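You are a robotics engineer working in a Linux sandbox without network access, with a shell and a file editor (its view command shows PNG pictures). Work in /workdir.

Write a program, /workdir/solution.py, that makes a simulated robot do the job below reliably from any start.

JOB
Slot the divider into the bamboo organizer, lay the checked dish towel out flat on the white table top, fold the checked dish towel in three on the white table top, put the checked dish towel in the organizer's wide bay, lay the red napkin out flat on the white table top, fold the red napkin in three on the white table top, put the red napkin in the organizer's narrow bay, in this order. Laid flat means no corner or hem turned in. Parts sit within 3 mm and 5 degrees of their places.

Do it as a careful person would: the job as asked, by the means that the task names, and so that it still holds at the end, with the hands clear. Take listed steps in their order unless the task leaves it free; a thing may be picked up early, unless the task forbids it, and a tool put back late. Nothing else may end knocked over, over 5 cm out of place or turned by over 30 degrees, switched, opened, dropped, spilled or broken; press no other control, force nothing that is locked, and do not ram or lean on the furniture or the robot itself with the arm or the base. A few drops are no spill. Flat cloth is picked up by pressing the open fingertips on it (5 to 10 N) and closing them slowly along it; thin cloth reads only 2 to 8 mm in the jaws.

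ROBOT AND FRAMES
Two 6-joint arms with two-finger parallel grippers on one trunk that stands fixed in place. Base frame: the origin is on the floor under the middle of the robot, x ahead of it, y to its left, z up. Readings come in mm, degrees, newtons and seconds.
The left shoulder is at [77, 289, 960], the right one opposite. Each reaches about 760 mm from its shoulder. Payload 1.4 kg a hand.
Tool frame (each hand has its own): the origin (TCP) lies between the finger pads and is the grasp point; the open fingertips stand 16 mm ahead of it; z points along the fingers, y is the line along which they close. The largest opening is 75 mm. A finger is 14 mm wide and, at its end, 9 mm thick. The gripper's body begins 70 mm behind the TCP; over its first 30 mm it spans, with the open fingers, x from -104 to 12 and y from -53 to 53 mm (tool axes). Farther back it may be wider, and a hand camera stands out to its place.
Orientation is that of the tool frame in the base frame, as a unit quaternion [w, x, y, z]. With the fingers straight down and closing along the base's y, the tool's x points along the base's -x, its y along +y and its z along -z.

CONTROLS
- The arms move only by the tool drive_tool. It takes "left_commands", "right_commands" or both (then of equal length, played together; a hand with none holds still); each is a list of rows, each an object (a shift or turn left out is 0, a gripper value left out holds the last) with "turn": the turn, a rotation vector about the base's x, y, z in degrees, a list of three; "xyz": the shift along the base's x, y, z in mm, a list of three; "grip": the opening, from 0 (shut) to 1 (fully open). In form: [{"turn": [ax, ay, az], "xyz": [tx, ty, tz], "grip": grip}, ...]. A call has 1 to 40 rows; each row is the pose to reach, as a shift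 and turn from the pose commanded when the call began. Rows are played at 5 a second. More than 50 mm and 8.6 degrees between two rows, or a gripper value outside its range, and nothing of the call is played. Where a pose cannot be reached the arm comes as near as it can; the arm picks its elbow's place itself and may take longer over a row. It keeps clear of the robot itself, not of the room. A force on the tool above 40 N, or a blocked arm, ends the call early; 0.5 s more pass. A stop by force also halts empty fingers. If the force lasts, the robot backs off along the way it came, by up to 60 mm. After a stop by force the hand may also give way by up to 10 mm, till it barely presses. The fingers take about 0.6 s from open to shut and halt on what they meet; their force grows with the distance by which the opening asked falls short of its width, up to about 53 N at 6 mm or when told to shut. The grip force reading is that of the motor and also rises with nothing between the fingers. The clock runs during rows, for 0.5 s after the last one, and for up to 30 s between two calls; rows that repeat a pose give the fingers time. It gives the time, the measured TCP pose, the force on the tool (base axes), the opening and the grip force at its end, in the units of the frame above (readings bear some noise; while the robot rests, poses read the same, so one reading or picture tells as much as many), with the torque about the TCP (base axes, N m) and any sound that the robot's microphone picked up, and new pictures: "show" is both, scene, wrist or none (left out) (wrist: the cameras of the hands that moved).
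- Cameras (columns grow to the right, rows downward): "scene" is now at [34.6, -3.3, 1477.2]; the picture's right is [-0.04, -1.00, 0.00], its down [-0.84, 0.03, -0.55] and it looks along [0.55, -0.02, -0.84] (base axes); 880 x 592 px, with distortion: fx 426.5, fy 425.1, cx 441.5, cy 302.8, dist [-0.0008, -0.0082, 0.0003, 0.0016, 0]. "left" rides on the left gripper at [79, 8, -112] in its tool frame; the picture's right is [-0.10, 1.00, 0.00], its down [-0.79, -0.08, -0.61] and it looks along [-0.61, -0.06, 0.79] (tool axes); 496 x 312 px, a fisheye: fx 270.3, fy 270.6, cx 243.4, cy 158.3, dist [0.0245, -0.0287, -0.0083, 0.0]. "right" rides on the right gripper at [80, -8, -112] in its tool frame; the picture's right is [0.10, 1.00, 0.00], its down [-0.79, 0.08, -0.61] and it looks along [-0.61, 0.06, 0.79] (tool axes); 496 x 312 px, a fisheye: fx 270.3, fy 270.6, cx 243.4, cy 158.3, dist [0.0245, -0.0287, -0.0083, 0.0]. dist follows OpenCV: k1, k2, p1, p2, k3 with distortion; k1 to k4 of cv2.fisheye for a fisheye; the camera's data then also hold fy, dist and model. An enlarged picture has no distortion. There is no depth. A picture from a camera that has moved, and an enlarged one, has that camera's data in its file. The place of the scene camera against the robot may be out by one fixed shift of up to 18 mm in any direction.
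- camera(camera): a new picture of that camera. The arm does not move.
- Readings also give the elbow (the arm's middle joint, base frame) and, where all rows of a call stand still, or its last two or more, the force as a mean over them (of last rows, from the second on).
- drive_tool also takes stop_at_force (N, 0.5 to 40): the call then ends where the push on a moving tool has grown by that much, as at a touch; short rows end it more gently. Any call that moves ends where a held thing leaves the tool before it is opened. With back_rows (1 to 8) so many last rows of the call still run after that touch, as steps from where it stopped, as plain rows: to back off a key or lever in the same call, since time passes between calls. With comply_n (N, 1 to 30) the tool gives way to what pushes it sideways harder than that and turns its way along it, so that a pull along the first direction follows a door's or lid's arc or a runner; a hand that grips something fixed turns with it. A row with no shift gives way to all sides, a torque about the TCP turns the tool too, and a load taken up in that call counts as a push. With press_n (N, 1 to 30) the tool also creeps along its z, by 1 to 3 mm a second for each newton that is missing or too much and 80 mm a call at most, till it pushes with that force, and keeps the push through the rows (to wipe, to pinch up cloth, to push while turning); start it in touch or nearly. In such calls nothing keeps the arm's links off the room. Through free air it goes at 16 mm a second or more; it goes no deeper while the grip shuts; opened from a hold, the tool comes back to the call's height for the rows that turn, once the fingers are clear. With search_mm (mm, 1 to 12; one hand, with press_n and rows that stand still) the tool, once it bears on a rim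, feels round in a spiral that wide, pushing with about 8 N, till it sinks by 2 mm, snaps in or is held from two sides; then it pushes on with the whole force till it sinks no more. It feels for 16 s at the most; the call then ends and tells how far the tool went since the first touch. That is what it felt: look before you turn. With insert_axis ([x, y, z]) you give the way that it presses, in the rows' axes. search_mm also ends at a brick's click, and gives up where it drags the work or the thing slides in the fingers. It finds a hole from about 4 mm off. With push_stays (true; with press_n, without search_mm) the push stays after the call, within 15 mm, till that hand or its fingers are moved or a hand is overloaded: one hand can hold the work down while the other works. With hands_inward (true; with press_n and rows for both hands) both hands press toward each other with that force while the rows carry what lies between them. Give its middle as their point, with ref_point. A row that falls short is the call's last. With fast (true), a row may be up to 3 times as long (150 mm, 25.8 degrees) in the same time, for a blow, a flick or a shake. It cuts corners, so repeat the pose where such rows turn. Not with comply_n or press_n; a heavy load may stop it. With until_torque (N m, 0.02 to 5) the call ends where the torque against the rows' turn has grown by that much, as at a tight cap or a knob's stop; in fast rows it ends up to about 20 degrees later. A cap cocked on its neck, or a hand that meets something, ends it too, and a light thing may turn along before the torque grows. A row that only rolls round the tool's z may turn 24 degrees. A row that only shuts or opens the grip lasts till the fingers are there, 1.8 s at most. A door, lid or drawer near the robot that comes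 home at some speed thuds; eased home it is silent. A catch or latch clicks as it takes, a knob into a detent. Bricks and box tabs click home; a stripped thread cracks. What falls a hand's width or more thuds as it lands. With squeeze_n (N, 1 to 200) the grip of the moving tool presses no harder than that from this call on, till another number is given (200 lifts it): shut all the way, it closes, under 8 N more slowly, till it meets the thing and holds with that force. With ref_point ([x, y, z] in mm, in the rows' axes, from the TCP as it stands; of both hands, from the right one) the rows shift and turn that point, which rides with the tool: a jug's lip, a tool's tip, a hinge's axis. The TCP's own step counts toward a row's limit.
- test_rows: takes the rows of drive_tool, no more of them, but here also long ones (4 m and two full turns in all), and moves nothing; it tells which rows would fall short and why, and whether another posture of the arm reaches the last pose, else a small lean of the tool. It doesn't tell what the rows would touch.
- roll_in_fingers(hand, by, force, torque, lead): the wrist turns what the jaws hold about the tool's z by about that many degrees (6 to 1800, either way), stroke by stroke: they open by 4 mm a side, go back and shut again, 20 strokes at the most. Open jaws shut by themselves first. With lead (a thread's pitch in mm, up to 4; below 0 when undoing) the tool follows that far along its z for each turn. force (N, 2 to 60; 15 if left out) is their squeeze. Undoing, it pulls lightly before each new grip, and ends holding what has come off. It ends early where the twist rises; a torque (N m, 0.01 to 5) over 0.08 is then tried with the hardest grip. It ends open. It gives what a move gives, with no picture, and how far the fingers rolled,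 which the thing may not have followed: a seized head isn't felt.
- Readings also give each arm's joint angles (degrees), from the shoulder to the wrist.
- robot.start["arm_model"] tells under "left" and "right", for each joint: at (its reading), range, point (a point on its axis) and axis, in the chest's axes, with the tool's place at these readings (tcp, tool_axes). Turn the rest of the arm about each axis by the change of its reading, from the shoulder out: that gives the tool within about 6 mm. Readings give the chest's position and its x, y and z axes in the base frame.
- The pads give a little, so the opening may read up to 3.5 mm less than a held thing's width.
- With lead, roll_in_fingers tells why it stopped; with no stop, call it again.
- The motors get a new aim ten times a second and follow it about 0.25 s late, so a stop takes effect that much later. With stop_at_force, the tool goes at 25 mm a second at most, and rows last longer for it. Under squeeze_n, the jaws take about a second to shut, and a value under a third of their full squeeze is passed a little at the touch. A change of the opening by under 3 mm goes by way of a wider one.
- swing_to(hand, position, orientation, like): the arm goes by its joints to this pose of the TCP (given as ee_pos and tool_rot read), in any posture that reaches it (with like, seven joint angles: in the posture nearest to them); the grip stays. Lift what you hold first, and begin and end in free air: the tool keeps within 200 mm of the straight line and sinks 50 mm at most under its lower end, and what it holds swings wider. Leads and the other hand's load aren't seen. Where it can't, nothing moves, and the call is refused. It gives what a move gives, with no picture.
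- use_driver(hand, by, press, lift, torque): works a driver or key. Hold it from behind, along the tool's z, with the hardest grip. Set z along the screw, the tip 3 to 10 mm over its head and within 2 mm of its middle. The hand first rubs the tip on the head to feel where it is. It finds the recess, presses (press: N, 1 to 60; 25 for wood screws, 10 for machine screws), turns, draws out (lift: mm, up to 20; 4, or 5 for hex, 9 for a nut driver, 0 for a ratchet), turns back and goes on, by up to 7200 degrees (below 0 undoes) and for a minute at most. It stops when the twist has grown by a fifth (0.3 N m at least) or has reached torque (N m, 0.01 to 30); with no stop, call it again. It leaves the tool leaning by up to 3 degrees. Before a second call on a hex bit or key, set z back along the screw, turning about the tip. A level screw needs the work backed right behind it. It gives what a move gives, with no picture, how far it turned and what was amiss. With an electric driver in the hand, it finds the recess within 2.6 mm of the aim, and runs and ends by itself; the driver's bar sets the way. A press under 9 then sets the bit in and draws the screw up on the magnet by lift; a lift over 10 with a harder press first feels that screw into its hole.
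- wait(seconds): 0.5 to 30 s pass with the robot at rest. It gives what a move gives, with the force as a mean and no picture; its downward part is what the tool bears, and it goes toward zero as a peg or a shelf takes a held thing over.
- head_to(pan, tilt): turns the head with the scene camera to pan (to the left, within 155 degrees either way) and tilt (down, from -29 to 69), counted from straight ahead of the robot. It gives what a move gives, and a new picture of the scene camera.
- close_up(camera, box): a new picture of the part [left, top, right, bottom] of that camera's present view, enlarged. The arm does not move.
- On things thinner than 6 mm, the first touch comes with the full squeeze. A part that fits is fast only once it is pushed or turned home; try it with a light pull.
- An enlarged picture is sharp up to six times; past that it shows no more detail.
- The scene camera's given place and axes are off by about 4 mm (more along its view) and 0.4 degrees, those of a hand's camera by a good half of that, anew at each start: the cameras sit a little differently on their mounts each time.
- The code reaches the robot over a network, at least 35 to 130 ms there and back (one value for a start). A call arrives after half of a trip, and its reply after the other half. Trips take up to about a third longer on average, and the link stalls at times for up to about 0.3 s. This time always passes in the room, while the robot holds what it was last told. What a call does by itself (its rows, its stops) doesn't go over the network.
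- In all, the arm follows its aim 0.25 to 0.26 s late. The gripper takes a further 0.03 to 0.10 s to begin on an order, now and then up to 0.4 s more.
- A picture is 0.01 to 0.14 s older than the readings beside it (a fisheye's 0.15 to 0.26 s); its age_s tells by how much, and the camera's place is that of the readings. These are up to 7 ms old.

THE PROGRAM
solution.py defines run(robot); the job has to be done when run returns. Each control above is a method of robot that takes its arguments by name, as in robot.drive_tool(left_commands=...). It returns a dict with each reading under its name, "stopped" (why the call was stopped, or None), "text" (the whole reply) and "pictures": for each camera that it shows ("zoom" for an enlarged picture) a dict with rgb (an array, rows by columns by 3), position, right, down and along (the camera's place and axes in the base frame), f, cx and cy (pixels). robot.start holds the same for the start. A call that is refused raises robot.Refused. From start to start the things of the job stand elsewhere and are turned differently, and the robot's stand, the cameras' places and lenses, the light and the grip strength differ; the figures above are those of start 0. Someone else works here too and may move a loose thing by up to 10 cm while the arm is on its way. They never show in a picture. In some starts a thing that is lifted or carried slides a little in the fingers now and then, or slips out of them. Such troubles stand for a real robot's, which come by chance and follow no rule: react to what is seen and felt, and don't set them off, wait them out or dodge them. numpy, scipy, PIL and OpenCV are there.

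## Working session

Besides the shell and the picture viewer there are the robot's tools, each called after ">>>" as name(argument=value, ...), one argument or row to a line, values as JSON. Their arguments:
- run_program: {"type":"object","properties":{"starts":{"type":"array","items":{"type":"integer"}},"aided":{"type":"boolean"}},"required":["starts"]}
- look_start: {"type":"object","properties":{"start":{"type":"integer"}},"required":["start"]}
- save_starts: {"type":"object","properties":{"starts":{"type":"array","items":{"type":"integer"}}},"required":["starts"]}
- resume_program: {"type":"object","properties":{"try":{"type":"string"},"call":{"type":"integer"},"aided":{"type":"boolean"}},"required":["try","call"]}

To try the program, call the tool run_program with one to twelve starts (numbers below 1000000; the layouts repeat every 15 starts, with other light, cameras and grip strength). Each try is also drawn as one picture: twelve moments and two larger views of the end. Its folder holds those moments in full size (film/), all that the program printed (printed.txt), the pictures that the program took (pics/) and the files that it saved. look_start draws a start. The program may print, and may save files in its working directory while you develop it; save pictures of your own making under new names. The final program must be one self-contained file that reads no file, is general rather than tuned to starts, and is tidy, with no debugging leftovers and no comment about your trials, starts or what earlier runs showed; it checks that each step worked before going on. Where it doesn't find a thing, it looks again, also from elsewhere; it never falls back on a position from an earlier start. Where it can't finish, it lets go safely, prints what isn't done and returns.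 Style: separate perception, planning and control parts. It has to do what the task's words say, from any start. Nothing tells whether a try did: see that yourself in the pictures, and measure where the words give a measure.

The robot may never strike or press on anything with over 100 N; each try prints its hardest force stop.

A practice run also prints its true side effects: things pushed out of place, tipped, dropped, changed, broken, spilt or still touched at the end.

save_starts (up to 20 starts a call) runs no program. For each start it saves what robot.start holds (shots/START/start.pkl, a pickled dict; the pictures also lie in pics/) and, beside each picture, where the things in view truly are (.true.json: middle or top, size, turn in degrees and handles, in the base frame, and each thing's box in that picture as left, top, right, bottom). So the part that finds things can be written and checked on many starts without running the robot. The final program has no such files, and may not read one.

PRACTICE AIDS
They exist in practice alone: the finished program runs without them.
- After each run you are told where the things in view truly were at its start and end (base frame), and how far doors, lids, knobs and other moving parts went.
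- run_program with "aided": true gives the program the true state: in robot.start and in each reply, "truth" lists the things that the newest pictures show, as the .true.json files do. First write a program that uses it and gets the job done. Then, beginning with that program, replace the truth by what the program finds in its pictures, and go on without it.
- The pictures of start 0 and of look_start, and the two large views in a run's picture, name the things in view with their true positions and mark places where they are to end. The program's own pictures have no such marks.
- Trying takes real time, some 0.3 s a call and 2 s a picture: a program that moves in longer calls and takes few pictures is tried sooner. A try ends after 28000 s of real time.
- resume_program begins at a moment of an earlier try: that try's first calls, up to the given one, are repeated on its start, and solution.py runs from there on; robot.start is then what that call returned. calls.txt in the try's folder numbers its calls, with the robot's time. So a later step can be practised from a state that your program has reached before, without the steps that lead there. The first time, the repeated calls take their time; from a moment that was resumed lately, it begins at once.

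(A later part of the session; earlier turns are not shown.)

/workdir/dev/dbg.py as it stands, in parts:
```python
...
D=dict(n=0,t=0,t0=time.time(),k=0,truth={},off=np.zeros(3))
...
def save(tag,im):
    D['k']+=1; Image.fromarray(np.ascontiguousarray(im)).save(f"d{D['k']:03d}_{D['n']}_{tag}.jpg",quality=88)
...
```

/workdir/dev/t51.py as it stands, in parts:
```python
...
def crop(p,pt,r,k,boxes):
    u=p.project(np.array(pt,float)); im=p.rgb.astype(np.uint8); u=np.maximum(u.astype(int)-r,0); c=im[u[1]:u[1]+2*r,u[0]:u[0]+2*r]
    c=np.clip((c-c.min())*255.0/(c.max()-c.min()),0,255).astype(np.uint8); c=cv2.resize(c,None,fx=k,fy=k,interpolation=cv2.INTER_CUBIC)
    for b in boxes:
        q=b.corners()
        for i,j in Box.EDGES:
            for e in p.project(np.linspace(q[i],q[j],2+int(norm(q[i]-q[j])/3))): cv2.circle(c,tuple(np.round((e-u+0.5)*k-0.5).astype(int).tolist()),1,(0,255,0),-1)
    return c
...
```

```bash
cd /workdir; sed -n 147,182p runs/066_start4120/log.txt | cut -c1-250; python3 - <<'E'
import glob
from PIL import Image, ImageDraw
fs=[f for f in sorted(glob.glob('runs/066_start4120/d*.jpg')) if 374<=int(f.split('_')[-2])<=400]
fs+=sorted(glob.glob('runs/066_start4121/pics/*_scene.png'))[8:14]
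print(fs)
S=Image.new('RGB',(4*440,4*296)); D=ImageDraw.Draw(S)
for k,f in enumerate(fs[:16]):
    im=Image.open(f); im.thumbnail((440,296)); S.paste(im,(k%4*440,k//4*296)); D.text((k%4*440+2,k//4*296+2),f[-22:],fill=(0,255,0))
S.save('dev/s.png')
E
```

```text
[352 t=507] organizer [ 484.3 -322.1] -0.13 1158.51
[352 t=507] keep foldr
[353 t=507] organizer [ 484.3 -322.1] -0.13 1154.48
[353 t=507] slide {'right': (([399.8,  74.5]), ([327.2,  66.4]))}
[358 t=516] match right [ 4. -2.] 0.97 z -0.9 off [-4.4  1.5]
[370 t=538] clamped 2.0
[372 t=538] look red cover 0.23 c [440.9  55. ] [167.   79.3] yaw -1.49 slack inf fold 80.02 | true [[290, 26, 741], [527, 7, 741], [532, 67, 741], [294, 109, 763]] 770.0
[372 t=538] hanging 226.36 bite 20.0
[376 t=548] organizer [ 484.3 -322.1] -0.14 989.26
[377 t=548] hang 1.9
[380 t=558] laid [ 573.8 -409.   766.3] 1.9
[382 t=560]    ! right hand out of reach, approached as far as the arm can: row 1 (row 1: the arm can't take that pose from this posture; short by 0.0 mm and 3.0 degrees)
[391 t=568] look red cover 0.4 c [ 477.1 -463.8] [159.  105.3] yaw 37.1 slack inf fold 87.97 | true [[353, -447, 741], [427, -540, 756], [611, -408, 751], [589, -361, 769]] 799.0
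[392 t=568] organizer [ 545.4 -341.6] 11.39 364.68
[393 t=568] organizer [ 598.4 -330.9] 11.37 1010.28
[394 t=568] look red cover 0.4 c [ 475.3 -461.9] [158.2 104.7] yaw 37.07 slack inf fold 88.79 | true [[353, -447, 741], [427, -540, 756], [611, -408, 751], [589, -361, 769]] 799.0
[394 t=568] in bay -110.91 149.43 -0.68 -42.07 [120.9  20.7]
[396 t=568] {'name': 'red napkin', 'centre': [483.0, -435.0, 763.0], 'corners': [[353.0, -447.0, 741.0], [427.0, -540.0, 756.0], [611.0, -408.0, 751.0], [589.0, -361.0, 769.0]], 'top_z': 799.0}
[405 t=588] look red cover 0.27 c [ 585.7 -438.3] [186.5  69. ] yaw 16.97 slack inf fold 60.48 | true [[471, -412, 752], [514, -489, 749], [729, -371, 763], [717, -341, 749]] 787.0
[406 t=588] organizer [ 598.4 -330.9] 11.38 1171.85
[407 t=588] look red cover 0.27 c [ 583.5 -436. ] [185.6  69. ] yaw 18.71 slack inf fold 61.38 | true [[471, -412, 752], [514, -489, 749], [729, -371, 763], [717, -341, 749]] 787.0
[407 t=588] in bay 18.21 23.56 34.32 -25.67 [ 0. 30.]
[409 t=588] {'name': 'red napkin', 'centre': [593.0, -403.0, 754.0], 'corners': [[471.0, -412.0, 752.0], [514.0, -489.0, 749.0], [729.0, -371.0, 763.0], [717.0, -341.0, 749.0]], 'top_z': 787.0}
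[409 t=588] SETBACK the fingers cannot reach the red napkin in its bay
[411 t=588] look red cover 0.27 c [ 585.9 -438. ] [186.5  69.4] yaw 18.52 slack inf fold 60.49 | true [[471, -412, 752], [514, -489, 749], [729, -371, 763], [717, -341, 749]] 787.0
[412 t=588] organizer [ 598.4 -330.9] 11.38 1169.65
[413 t=588] look red cover 0.27 c [ 583.5 -436.4] [185.7  68.8] yaw 17.59 slack inf fold 61.26 | true [[471, -412, 752], [514, -489, 749], [729, -371, 763], [717, -341, 749]] 787.0
[413 t=588] in bay 18.21 23.32 34.45 -25.91 [ 0.  30.2]
[415 t=588] {'name': 'red napkin', 'centre': [593.0, -403.0, 754.0], 'corners': [[471.0, -412.0, 752.0], [514.0, -489.0, 749.0], [729.0, -371.0, 763.0], [717.0, -341.0, 749.0]], 'top_z': 787.0}
[415 t=588] SETBACK the fingers cannot reach the red napkin in its bay
[417 t=588] look red cover 0.27 c [ 585.8 -438. ] [186.3  69.3] yaw 18.68 slack inf fold 60.68 | true [[471, -412, 752], [514, -489, 749], [729, -371, 763], [717, -341, 749]] 787.0
[418 t=588] organizer [ 598.4 -330.9] 11.38 1171.85
[419 t=588] look red cover 0.27 c [ 583.6 -436.3] [186.   68.8] yaw 18.35 slack inf fold 61.03 | true [[471, -412, 752], [514, -489, 749], [729, -371, 763], [717, -341, 749]] 787.0
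[419 t=588] in bay 18.21 23.45 34.45 -25.9 [ 0.  30.2]
[421 t=588] {'name': 'red napkin', 'centre': [593.0, -403.0, 754.0], 'corners': [[471.0, -412.0, 752.0], [514.0, -489.0, 749.0], [729.0, -371.0, 763.0], [717.0, -341.0, 749.0]], 'top_z': 787.0}
[422 t=588] C r B {"c": [[-141, 11, 12], [114, 32, 9], [-114, -73, 9], [120, 0, 23]], "tips": [[-195, 854, 268], [-351, 70, 268]], "open": [20.2, 20.1], "top": 47.0, "tq": [[0.0, -0.04, 0.01], [-0.03, 0.01, -0.02]], "f": [[0.3, -0.6, -0.6], [2.6, -0.
['runs/066_start4120/d056_377_hangr.jpg', 'runs/066_start4120/d057_379_lowr.jpg', 'runs/066_start4120/d058_381_laidr.jpg', 'runs/066_start4120/d059_384_openr.jpg', 'runs/066_start4120/d060_386_open.jpg', 'runs/066_start4120/d061_388_wipedr.jpg', 'runs/066_start4120/d062_391_lookr.jpg', 'runs/066_start4120/d063_394_lookr.jpg', 'runs/066_start4120/d064_396_done.jpg', 'runs/066_start4121/pics/057_scene.png', 'runs/066_start4121/pics/059_scene.png', 'runs/066_start4121/pics/063_scene.png', 'runs/066_start4121/pics/075_scene.png', 'runs/066_start4121/pics/086_scene.png', 'runs/066_start4121/pics/091_scene.png']
```

View /workdir/dev/s.png

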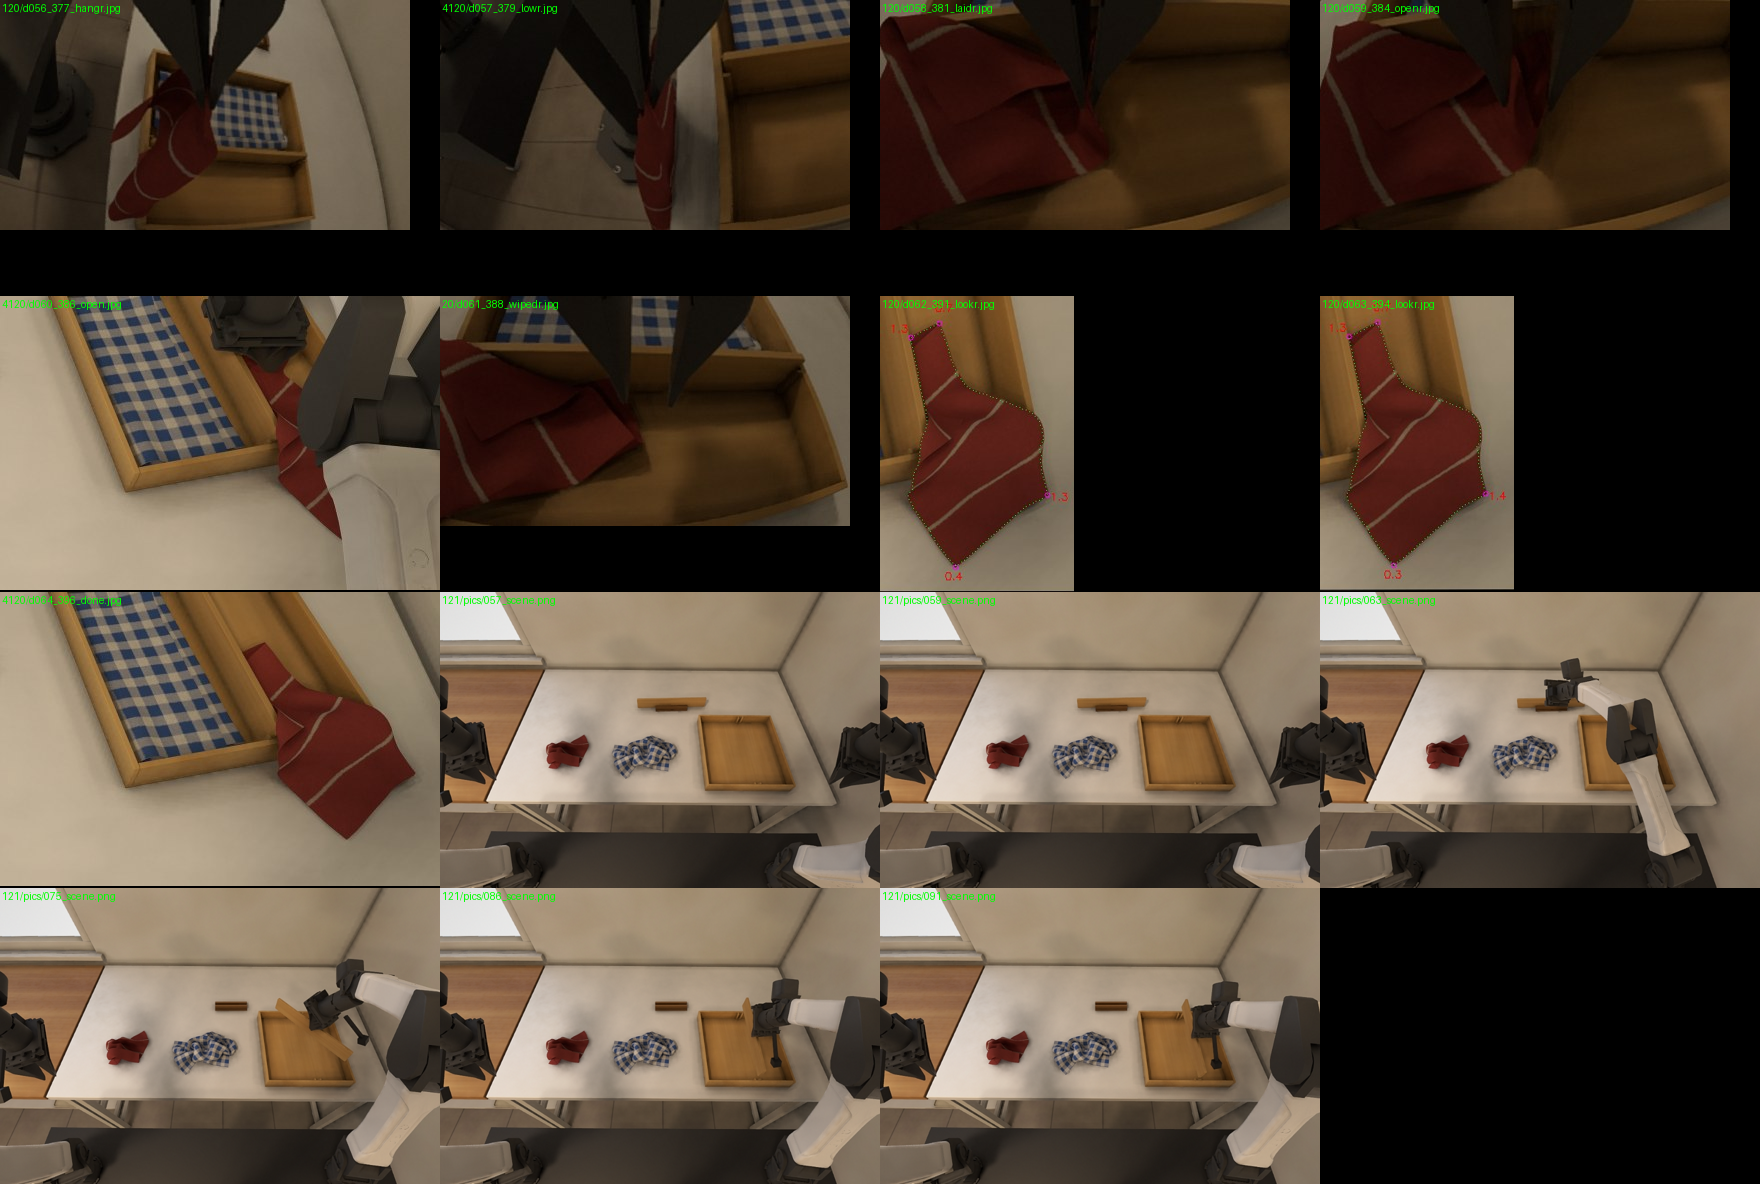

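```bash
cd /workdir; python3 - <<'E'
import glob
from PIL import Image, ImageDraw
fs=[f for f in sorted(glob.glob('runs/066_start4121/pics/[01]??_*.png')) if 86<=int(f.split('/')[-1][:3])<=112]
print(fs)
S=Image.new('RGB',(4*470,3*330)); D=ImageDraw.Draw(S)
for k,f in enumerate(fs[:12]):
    im=Image.open(f)
    if 'scene' in f: im=im.crop((470,130,800,420)).resize((375,330))
    im.thumbnail((470,330)); S.paste(im,(k%4*470,k//4*330)); D.text((k%4*470+2,k//4*330+2),f[-14:],fill=(0,255,0))
S.save('dev/s.png')
E
grep -h 'pressed' runs/0[456]*/log.txt | awk '{print $NF}' | tr -d ']' | sort -n | awk '{printf "%s ",$1}'
```

```text
['runs/066_start4121/pics/086_scene.png', 'runs/066_start4121/pics/087_zoom.png', 'runs/066_start4121/pics/091_scene.png', 'runs/066_start4121/pics/094_scene.png', 'runs/066_start4121/pics/098_scene.png', 'runs/066_start4121/pics/099_zoom.png', 'runs/066_start4121/pics/101_scene.png', 'runs/066_start4121/pics/102_zoom.png', 'runs/066_start4121/pics/103_zoom.png', 'runs/066_start4121/pics/105_scene.png', 'runs/066_start4121/pics/106_zoom.png']
-8.8 -7.8 -4.7 -4.5 -3.7 -3.5 -3.3 -3.2 -3.1 -3.1 -2.9 -2.9 -2.9 -2.9 -2.8 -2.7 -2.5 -2.5 -2.5 -2.5 -2.5 -2.5 -2.5 -2.4 -2.3 -2.3 -2.3 -2.3 -2.2 -2.2 -2.2 -2.2 -2.2 -2.2 -2.2 -2.1 -2.1 -2.1 -2.1 -2.1 -2.1 -2.1 -2.1 -2.1 -2. -1.9 -1.9 -1.9 -1.9 -1.9 -1.9 -1.9 -1.8 -1.8 -1.8 -1.8 -1.8 -1.7 -1.7 -1.7 -1.7 -1.7 -1.7 -1.7 -1.7 -1.6 -1.6 -1.6 -1.6 -1.6 -1.6 -1.6 -1.6 -1.5 -1.5 -1.5 -1.5 -1.5 -1.5 -1.5 -1.5 -1.5 -1.5 -1.4 -1.4 -1.4 -1.4 -1.4 -1.4 -1.4 -1.4 -1.3 -1.3 -1.3 -1.3 -1.3 -1.3 -1.3 -1.3 -1.3 -1.2 -1.2 -1.2 -1.2 -1.2 -1.1 -1.1 -1.1 -1.1 -1.1 -1.1 -1.1 -1.1 -0.9 -0.8 -0.8 -0.8 -0.7 -0.6 -0.6 -0.5 -0.4 -0.4 -0.1                   0.3 0.4 0.5 0.7 0.8 1.2 1.4 1.4 1.5 1.6 4.1 4.3 4.3 4.5 6.7 6.8 7.5 9.5 9.6 9.7 10.2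 10.2 10.2 10.2 10.5 10.8 12.2 13.2 13.3 13.4 13.7 14.4 15.5 15.6 15.7 16.1 16.2 16.9 17.6 17.6 18.6 18.8 21.7 23.3 
```

View /workdir/dev/s.png

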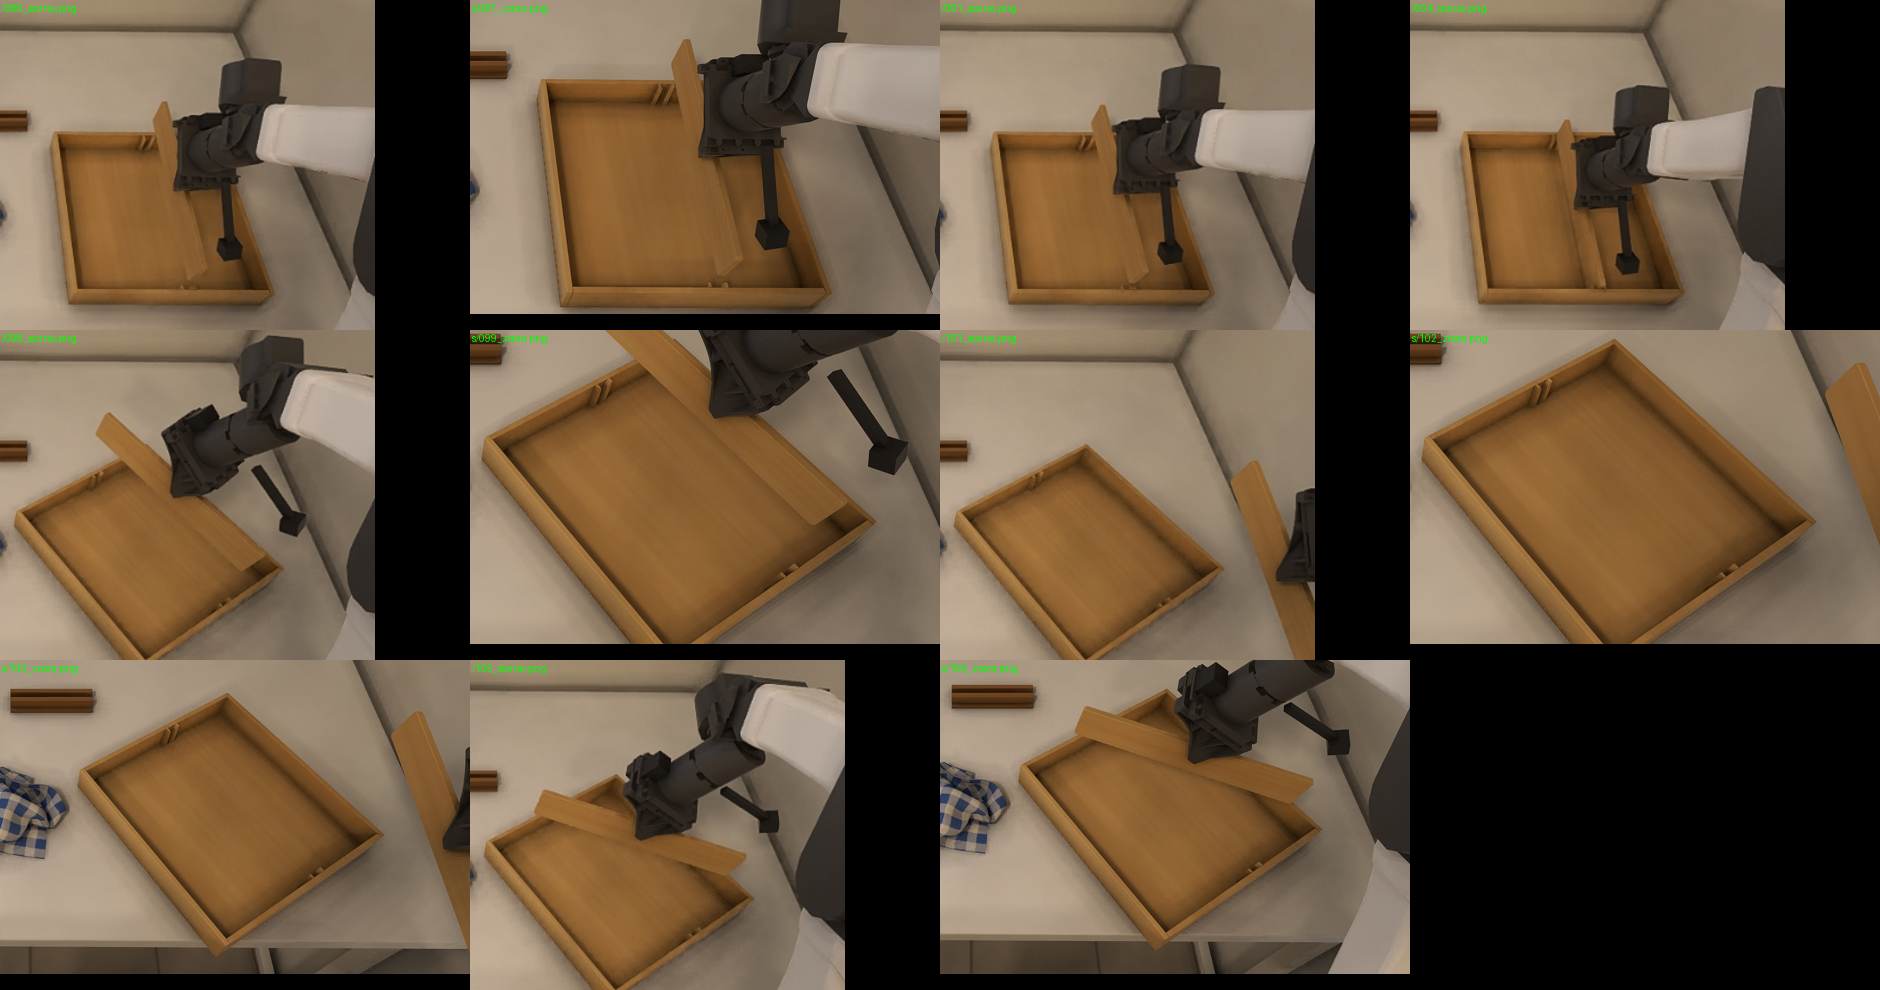

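```bash
cd /workdir; for d in runs/0{55,59,62,63,64,65,66}_*; do n=$(grep -c 'pressed' $d/log.txt); if [ $n -gt 1 ]; then echo "== $d"; grep 'trued\|hover\|down\|pressed\| press \|held' $d/log.txt | cut -c1-170; fi; done; ls -d runs/0{55,59,62,63,64,65,66}_* | wc -l
```

```text
== runs/055_start3020
[73 t=103] held 335.66 [-8.4 -0.3 -0.5] 40 40
[73 t=103] trued [-8.4  1.6  0.1] -0.78
[74 t=106] hover [ 1.5  1.3 -3.3]
[75 t=109] hover [ 1.7 -0.2 -2.9]
[76 t=111] hover [ 0.7  0.4 -3. ]
[76 t=111] hover [0.3 0.2 0.8] 7.2
[79 t=115] down [10.8  0.4  5.3]
[80 t=117] pressed 6 [ 5.5 -0.1 15.7]
[80 t=117] press [-2.7  0.1  4.4] 7.2
[96 t=136] held 335.32 [-7.6 -0.3 -0.5] 41 41
[96 t=136] trued [-7.5  1.3  0.1] -0.89
[97 t=139] hover [ 1.8  1.7 -1. ]
[98 t=142] hover [ 1.2 -0.4 -3.2]
[99 t=144] hover [ 0.5  0.5 -2.9]
[99 t=144] hover [0.5 0.6 1.1] 7.2
[102 t=149] down [13.1 -0.   5. ]
[103 t=150] pressed 6 [ 7.8  0.1 14.4]
[103 t=150] press [-4.   0.6  6.1] 7.2
[119 t=169] held 336.29 [-8.6 -0.2 -0.3] 40 40
[119 t=169] trued [-8.5  1.6  0.2] -0.72
[120 t=172] hover [ 2.8  1.  -1.8]
[121 t=175] hover [ 0.4  0.5 -3.3]
[121 t=175] hover [0.3 0.4 0.5] 7.2
[124 t=179] down [ 4.   1.3 -2. ]
[126 t=182] pressed 6 [-0.6  1.6 -1.4]
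[126 t=182] press [-3.3  0.2  5.4] 7.2
[242 t=366]    ! stopped in row 14 (right hand): the held thing left the tool; the commanded pose is now the measured one
[333 t=514]    ! stopped in row 15 (right hand): the held thing left the tool; the commanded pose is now the measured one
== runs/059_start3029
[73 t=96] held 324.58 [-6.8  0.2  0.3] 17 82
[73 t=96] trued [-6.8  1.6  0.2] 0.1
[74 t=99] hover [ 2.6  0.5 -0.3]
[75 t=102] hover [-0.7  0.9 -1.5]
[75 t=102] hover [-0.6  0.4  0.2] 7.4
[78 t=105] down [ 2.4  1.3 -0.5]
[79 t=107] pressed 6 [-2.8  0.9  1.4]
[79 t=107] press [-3.2  0.1  7. ] 7.4
[82 t=108] pressed 10 [-2.8  1.   1. ]
[82 t=108] press [-3.9  0.3 11.9] 7.4
== runs/062_start4041
[73 t=95] held 394.57 [1.1 0.2 0.2] 52 52
[73 t=95] trued [ 1.2 -1.   0.1] 0.52
[74 t=97] hover [-0.4 -1.4 -0.6]
[75 t=100] hover [0.7 0.2 0.7]
[76 t=100] hover (([ 490, -344,  830]), 180, 4, ([793, 867])) (([ 485, -322,  762]), 0, 0, ([740, 785])) [-0.2  0.5  0.1] 7.6
[77 t=104] down [5.7 1.5 3.7]
[78 t=105] pressed 6 [ 0.3  0.9 13.3]
[79 t=105] press (([ 490, -344,  791]), 180, 8, ([744, 838])) (([ 484, -322,  762]), 0, 0, ([740, 785])) [-4.8  0.5  7.5] 7.6
[92 t=122] held 388.32 [0.3 0.2 0.2] 53 53
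[92 t=122] trued [ 0.4 -1.   0.1] 0.5
[93 t=124] hover [ 0.8 -1.   0.4]
[94 t=127] hover [-0.6 -1.2 -0.6]
[95 t=130] hover [ 0.7  1.3 -1.3]
[96 t=132] hover [-0.1 -0.3  0.1]
[97 t=132] hover (([ 489, -344,  829]), 180, 4, ([793, 865])) (([ 484, -322,  762]), 0, 0, ([740, 785])) [ 1.  -0.2 -0.7] 7.6
[98 t=136] down [ 1.4 -0.  -0.1]
[99 t=137] pressed 6 [-4.4 -0.2 -0.8]
[100 t=137] press (([ 483, -345,  771]), 180, 1, ([745, 797])) (([ 484, -322,  762]), 0, 0, ([740, 785])) [-1.4 -0.2  6.5] 7.6
== runs/062_start4042
[72 t=95] held 379.8 [2.  0.1 0.2] 54 54
[72 t=95] trued [2.1 0.4 0.1] -0.09
[73 t=98] hover [-0.2 -0.2 -0.9]
[74 t=98] hover (([ 486, -344,  829]), -180, 5, ([792, 867])) (([ 485, -322,  762]), 0, 0, ([740, 785])) [ 1.1  0.  -0.6] 7.4
[75 t=102] down [4.8 0.1 2.4]
[76 t=103] pressed 6 [-1.1  0.1  1.5]
[77 t=103] press (([ 484, -345,  774]), -180, 1, ([745, 803])) (([ 485, -322,  762]), 0, 0, ([740, 785])) [ 1.1 -0.5  5.1] 7.4
[78 t=105] pressed 10 [-0.1  0.2 -1.2]
[79 t=105] press (([ 485, -345,  771]), -180, 0, ([745, 797])) (([ 485, -322,  762]), 0, 0, ([740, 785])) [-2.5 -0.5 13.3] 7.4
== runs/064_start4099
[72 t=94] held 328.63 [-6.7  0.2  0.3] 16 41
[72 t=94] trued [-6.7  1.1  0.1] 0.1
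[73 t=97] hover [-0.9 -0.5 -1.1]
[74 t=97] hover (([ 489, -344,  823]), 180, 3, ([788, 858])) (([ 485, -322,  762]), 0, 0, ([740, 785])) [ 1.5 -0.2 -0.8] 7.6
[75 t=101] down [2.9 0.3 1.9]
[76 t=102] pressed 6 [-2.5 -0.2  4.3]
[77 t=102] press (([ 486, -345,  771]), 180, 0, ([745, 797])) (([ 485, -322,  762]), 0, 0, ([740, 785])) [-3.8  0.3 11. ] 7.6
[78 t=104] pressed 10 [-2.3  0.   4.5]
[79 t=104] press (([ 486, -345,  771]), 180, 0, ([745, 797])) (([ 485, -322,  762]), 0, 0, ([740, 785])) [-1.7 -0.4  9.6] 7.6
== runs/065_start4111
[72 t=94] held 380.01 [1.7 0.  0. ] 53 53
[72 t=94] trued [1.8 1.3 0.1] -0.08
[73 t=96] hover [-0.4  1.3  0.9]
[74 t=99] hover [ 0.6 -0.5 -1.4]
[75 t=99] hover (([ 487, -345,  829]), 180, 5, ([791, 867])) (([ 485, -322,  762]), 0, 0, ([740, 785])) [-2.3  0.5 -0.1] 7.2
[76 t=102] down [3.6 0.2 2. ]
[77 t=104] pressed 6 [-1.7  0.7  0.7]
[78 t=104] press (([ 484, -345,  772]), 180, 1, ([745, 800])) (([ 484, -322,  762]), 0, 0, ([740, 785])) [-2.  -0.6  6.3] 7.2
[79 t=106] pressed 10 [-1.5  0.6 -1.1]
[80 t=106] press (([ 484, -345,  771]), 180, 0, ([745, 797])) (([ 484, -322,  762]), 0, 0, ([740, 785])) [-0.8  0.3 12.9] 7.2
== runs/065_start4115
[72 t=95] held 340.12 [2.  0.2 0.4] 48 48
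[72 t=95] trued [2.1 0.6 0.1] -0.01
[73 t=98] hover [ 0.1  0.7 -2.3]
[74 t=98] hover (([ 488, -342,  827]), 180, 5, ([790, 865])) (([ 485, -322,  762]), 0, 0, ([740, 785])) [ 0.7  0.8 -0.3] 7.4
[75 t=102] down [10.8  2.   6.4]
[76 t=103] pressed 6 [ 5.2  1.8 17. ]
[77 t=103] press (([ 493, -343,  791]), 180, 8, ([744, 838])) (([ 485, -322,  762]), 0, 0, ([740, 785])) [-0.4  0.   7.3] 7.4
[92 t=122] held 341.48 [2.  0.1 0.2] 49 49
[92 t=122] trued [2.  0.4 0.1] -0.24
[93 t=125] hover [ 0.9  2.1 -1.7]
[94 t=128] hover [ 0.3  0.4 -3. ]
[95 t=128] hover (([ 488, -342,  827]), 180, 4, ([790, 864])) (([ 485, -322,  762]), 0, 0, ([740, 785])) [-0.4  0.2  0.4] 7.4
[96 t=131] down [ 3.9 -0.2 -1.2]
[97 t=133] pressed 6 [-1.8 -0.2 -2. ]
[98 t=133] press (([ 484, -345,  771]), 180, 0, ([745, 797])) (([ 485, -322,  762]), 0, 0, ([740, 785])) [-2.5  0.3 11.5] 7.4
[191 t=261]    ! stopped in row 14 (right hand): the held thing left the tool; the commanded pose is now the measured one
== runs/066_start4121
[73 t=100] held 344.19 [-0.2 -0.3 -0.4] 44 108
[73 t=100] trued [-0.1  0.8  0.1] -1.13
[74 t=103] hover [ 1.7 -0.7 -1.6]
[75 t=106] hover [-0.6 -0.7 -1.2]
[76 t=106] hover (([ 487, -345,  829]), -179, 4, ([792, 866])) (([ 485, -322,  762]), 0, 0, ([740, 785])) [-0.1  0.   0.6] 7.5
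[77 t=110] down [4.7 0.9 3.4]
[78 t=111] pressed 6 [-0.6  1.1 13.2]
[79 t=111] press (([ 485, -345,  790]), -180, 6, ([748, 833])) (([ 486, -322,  762]), 0, 0, ([740, 785])) [-1.2 -0.3  5.1] 7.5
[100 t=138] held 347.03 [-0.  -0.1 -0.1] 41 96
[100 t=138] trued [ 0.1 -0.8  0.1] 0.45
[101 t=140] hover [ 0.7  0.2 -0.9]
[102 t=140] hover (([ 489, -324,  829]), -149, 5, ([792, 867])) (([ 476, -308,  762]), 32, 0, ([740, 785])) [0.2 0.6 0.4] 7.5
[103 t=144] down [ 4.9 -2.5 -0.2]
[105 t=147] pressed 6 [-0.9 -2.5 -7.8]
[106 t=147] press (([ 487, -329,  771]), -148, 1, ([745, 797])) (([ 475, -309,  762]), 32, 0, ([740, 785])) [-2.2 -0.3  7.4] 7.5
== runs/066_start4127
[73 t=91] held 368.23 [5.1 0.1 0.2] 14 44
[85 t=104] held 370.13 [ 8.2 -0.1 -0.1] 55 55
[85 t=104] trued [ 8.3 -0.4  0.1] -0.08
[86 t=106] hover [-0.1  1.4 -1.3]
[87 t=109] hover [ 1.5 -0.6 -0. ]
[88 t=112] hover [ 0.1 -0.5 -0.5]
[89 t=112] hover (([ 486, -344,  825]), 180, 1, ([797, 852])) (([ 485, -322,  762]), 0, 0, ([740, 785])) [ 0.3  0.3 -0.3] 6.6
[90 t=115] down [5.9 0.8 1.3]
[92 t=118] pressed 6 [-0.5  0.8  1.6]
[93 t=118] press (([ 486, -345,  771]), 180, 1, ([745, 797])) (([ 485, -322,  762]), 0, 0, ([740, 785])) [-2.3  0.   8.9] 6.6
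[94 t=119] pressed 10 [-0.5  0.8  1.4]
[95 t=119] press (([ 486, -345,  771]), 180, 0, ([745, 797])) (([ 485, -322,  762]), 0, 0, ([740, 785])) [-3.8 -0.4 12.5] 6.6
== runs/066_start4129
[71 t=92] held 375.1 [-7.3 -0.4 -0.6] 41 47
[71 t=92] trued [-7.2  0.4  0.1] -0.83
[72 t=95] hover [ 0.4 -0.7 -0.6]
[73 t=95] hover (([ 486, -343,  831]), -180, 5, ([792, 871])) (([ 485, -322,  762]), 0, 0, ([740, 785])) [-0.2 -0.3 -0.5] 7.4
[74 t=98] down [ 5.4 -0.4  2.2]
[75 t=100] pressed 6 [ 0.  -0.7  1.2]
[76 t=100] press (([ 484, -345,  775]), -180, 1, ([745, 804])) (([ 484, -322,  762]), 0, 0, ([740, 785])) [ 0.8 -0.3  5.1] 7.4
[77 t=101] pressed 10 [ 1.1 -0.6 -2.3]
[78 t=101] press (([ 485, -345,  771]), -180, 0, ([745, 797])) (([ 484, -322,  762]), 0, 0, ([740, 785])) [-1.4 -0.4 13.1] 7.4
80
```

```bash
cd /workdir; sed -i 's/^    L=sorted((x for x in L if x\[0\]!=.~.),key=lambda x:x\[0\]); $/    L=[x for x in L if x[0]!="~"]/; s/for j in (0,1): print(.*$/print("     "," | ".join(v+" "+s[:-5] for v,s in L),L[0][1][-5:])/' dev/ev.py; python3 dev/ev.py 066 rc; for s in 4120 4122 4123 4124 4125 4126 4127 4128 4129 4130 4131; do echo -n "$s: "; grep -c 'look red' runs/066_start$s/log.txt | tr '\n' ' '; grep -h 'SETBACK' runs/066_start$s/log.txt | cut -c1-90 | tr '\n' ';'; echo; done
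```

```text
4120 x347   0/32   0/20 w78 74 top31 last B
      B  60/16  50/61 | A  53/10  50/27 | C  47/14  41/20 | D  54/11  36/25 | C  48/15  39/21 | D  58/11  48/25 | A  60/12  49/19 | B  61/10  48/27  L -2
4122 x343  -1/32  -1/20 w101 91 top14 last D
      D  61/17  52/32 | B  62/16  51/34 | C  76/ 7  27/27 | A  81/ 6  28/24 | A  82/ 7  51/26 | B  81/ 7  53/31 | C  80/ 7  44/14 | D  81/ 8  53/ 4  L  1
4123 x345   0/32   0/26 w75 101 top23 last A
      B  51/20  55/26 | A  48/17  53/ 7 | C  47/19  76/ 7 | D  50/17  75/ 7 | B  48/19  78/ 6 | C  45/21  79/ 6 | D  50/18  78/ 6 | A  47/18  78/ 6  L 20
4124 x351   1/32   1/20 w100 78 top20 last C
      A  56/20  51/58 | B  57/20  55/52 | D  58/18  45/47 | C  65/10  42/19 | D  66/11  28/30 | A  72/11  35/30 | B  76/10  56/24 | C  78/ 9  44/16  L -5
4125 x337  -1/32  -1/20 w83 81 top4 last B
      C  61/19  48/34 | D  62/10  51/32 | B  62/17  51/30 | A  62/18  50/32 | A  62/16  49/33 | C  67/ 8  51/30 | D  62/ 8  49/34 | B  62/16  51/31  L 13
4126 x353  -1/32  -1/20 w83 82 top4 last A
      D  61/17  47/32 | B  62/17  48/30 | A  61/17  48/31 | C  65/ 8  41/17 | C  57/17  61/ 5 | B  61/18  51/30 | D  62/18  50/32 | A  62/18  50/32  L -2
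4127 x350  -4/38  -4/32 w81 81 top4 last D
      B  56/25  61/21 | A  57/21  64/16 | D  57/20  65/15 | C  54/11  54/ 7 | B  57/20  64/16 | C  52/11  60/11 | A  55/24  64/17 | D  57/20  66/14  L 28
4128 x351   0/32   0/20 w90 78 top22 last A
      A  62/16  54/27 | D  62/15  60/20 | C  64/ 7  55/ 5 | B  62/15  56/24 | D  62/ 9  57/23 | B  62/16  56/24 | C  65/ 7  50/ 9 | A  68/ 8  52/ 7  L -2
4129 x360  -2/38  -2/26 w82 74 top24 last C
      A  59/22  64/17 | D  60/21  65/15 | C  58/10  54/ 8 | B  59/21  65/15 | A  58/21  64/16 | B  59/21  64/16 | D  59/20  66/14 | C  56/ 4  53/10  L 23
4130 x347   0/32   0/20 w102 100 top3 last C
      A  59/21  50/35 | B  59/20  52/32 | C  71/ 9  38/17 | D  73/10  43/16 | A  80/ 9  43/18 | B  79/ 9  60/ 2 | D  80/10  72/ 3 | C  77/ 9  70/ 2  L -0
4131 x337   0/32   0/26 w102 101 top6 last C
      D  60/19  58/24 | C  68/ 9  48/12 | A  60/ 8  51/ 6 | B  77/ 9  53/ 6 | A  79/ 9  56/ 6 | D  80/10  55/ 7 | B  79/ 9  59/ 7 | C  78/ 9  77/ 6  L 23
4120 x321  15/20   0/20 w132 133 top18 last B
      D 114/11 107/ 8 | C 114/11 109/ 8 | B 114/10 110/ 8 | A 109/11 108/ 7 | C 110/11 109/ 9 | D 112/11 110/ 7 | A 110/11 108/ 7 | B 113/10 110/ 8  L-18
4122 x334  -1/26  -1/26 w134 129 top21 last D
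      C 114/ 6 101/19 | B 116/ 7 103/20 | A 118/ 6  81/36 | D 119/ 8  97/34 | A 117/ 7  79/38 | B 118/ 7  94/36 | C 118/ 6 100/23 | D 118/ 8  99/33  L-12
4123 x330   0/26   0/26 w135 134 top6 last A
      B 118/ 4 103/15 | C 121/ 3 108/12 | A 117/ 4 110/ 6 | D 120/ 5 109/ 7 | B 122/ 3 113/ 4 | C 121/ 3 112/ 5 | D 122/ 4 116/ 3 | A 116/ 3 111/ 4  L-14
4124 x336   1/26   1/26 w135 134 top9 last C
      C 116/ 5  99/21 | B 119/ 6 108/ 9 | A 116/ 5 108/ 8 | D 119/ 6 110/ 8 | D 120/ 6 109/ 8 | A 117/ 5 108/ 7 | B 117/ 5 108/ 9 | C 118/ 5 111/ 7  L-18
4125 x315  14/20  -1/20 w132 132 top14 last B
      D 112/10 104/13 | A 114/ 9 105/ 5 | C 112/10 106/ 5 | B 111/10 107/ 5 | A 112/ 9 105/ 6 | C 112/10 105/ 5 | D 113/11 105/ 6 | B 112/10 104/ 6  L-19
4126 x333  -1/26  -1/26 w152 127 top23 last A
      B 117/ 5 105/23 | C 118/ 5 107/ 5 | D 119/ 7 105/ 4 | A 119/ 5 109/ 4 | C 114/ 5 105/ 4 | B 116/ 5 108/ 4 | D 121/ 6 110/ 4 | A 104/11 100/ 3  L-11
4127 x330  -1/26  -1/26 w134 131 top8 last D
      D 109/ 6 103/18 | C 121/ 4 109/10 | B 120/ 4 109/ 8 | A 118/ 4 109/ 6 | B 120/ 5 107/ 9 | C 119/ 4 110/ 9 | A 118/ 4 109/ 6 | D 121/ 6 108/ 8  L-13
4128 x334  -1/26  -1/26 w135 134 top7 last A
      D 114/ 7 113/ 1 | C 118/ 5 115/ 1 | B 116/ 6 113/ 0 | A 116/ 6 109/ 6 | D 118/ 8 114/ 6 | B 118/ 6 114/ 4 | C 118/ 5 112/ 6 | A 115/ 6 112/ 1  L -9
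4129 x322  15/20   0/20 w133 133 top8 last C
      A 101/10 101/16 | D 111/14 110/17 | C 110/13 113/18 | B 111/12 112/ 1 | A 106/12 111/ 1 | B 111/12 111/ 7 | D 112/13 114/ 5 | C 109/12 112/ 5  L-18
4130 x319   0/14   0/20 w132 142 top21 last C
      A 112/ 7  81/37 | C 116/ 8  97/28 | D 118/ 8  98/31 | B 116/ 8  99/27 | A 115/ 6  80/35 | B 117/ 7  97/30 | D 118/ 7  98/31 | C 117/ 7 108/31  L-15
4131 x313  15/20   0/20 w133 134 top7 last C
      D 110/ 9 105/11 | C 114/ 8 110/ 9 | A 112/ 7 109/ 5 | B 114/ 8 111/ 5 | A 112/ 8 110/ 5 | D 114/ 9 110/ 6 | B 113/ 8 111/ 5 | C 114/ 7 112/ 4  L-18
4120: 15 [409 t=588] SETBACK the fingers cannot reach the red napkin in its bay;[415 t=588] SETBACK the fingers cannot reach the red napkin in its bay;
4122: 10 
4123: 30 [353 t=500] SETBACK bunches;[425 t=608] SETBACK bunches;[487 t=716] SETBACK bunches;[544 t=802] SETBACK bunches;
4124: 12 
4125: 9 [149 t=221] SETBACK bunches;
4126: 9 
4127: 11 [73 t=91] SETBACK the divider is not seen in the hand;
4128: 9 
4129: 10 
4130: 11 
4131: 13 [326 t=472] SETBACK bunches;
```

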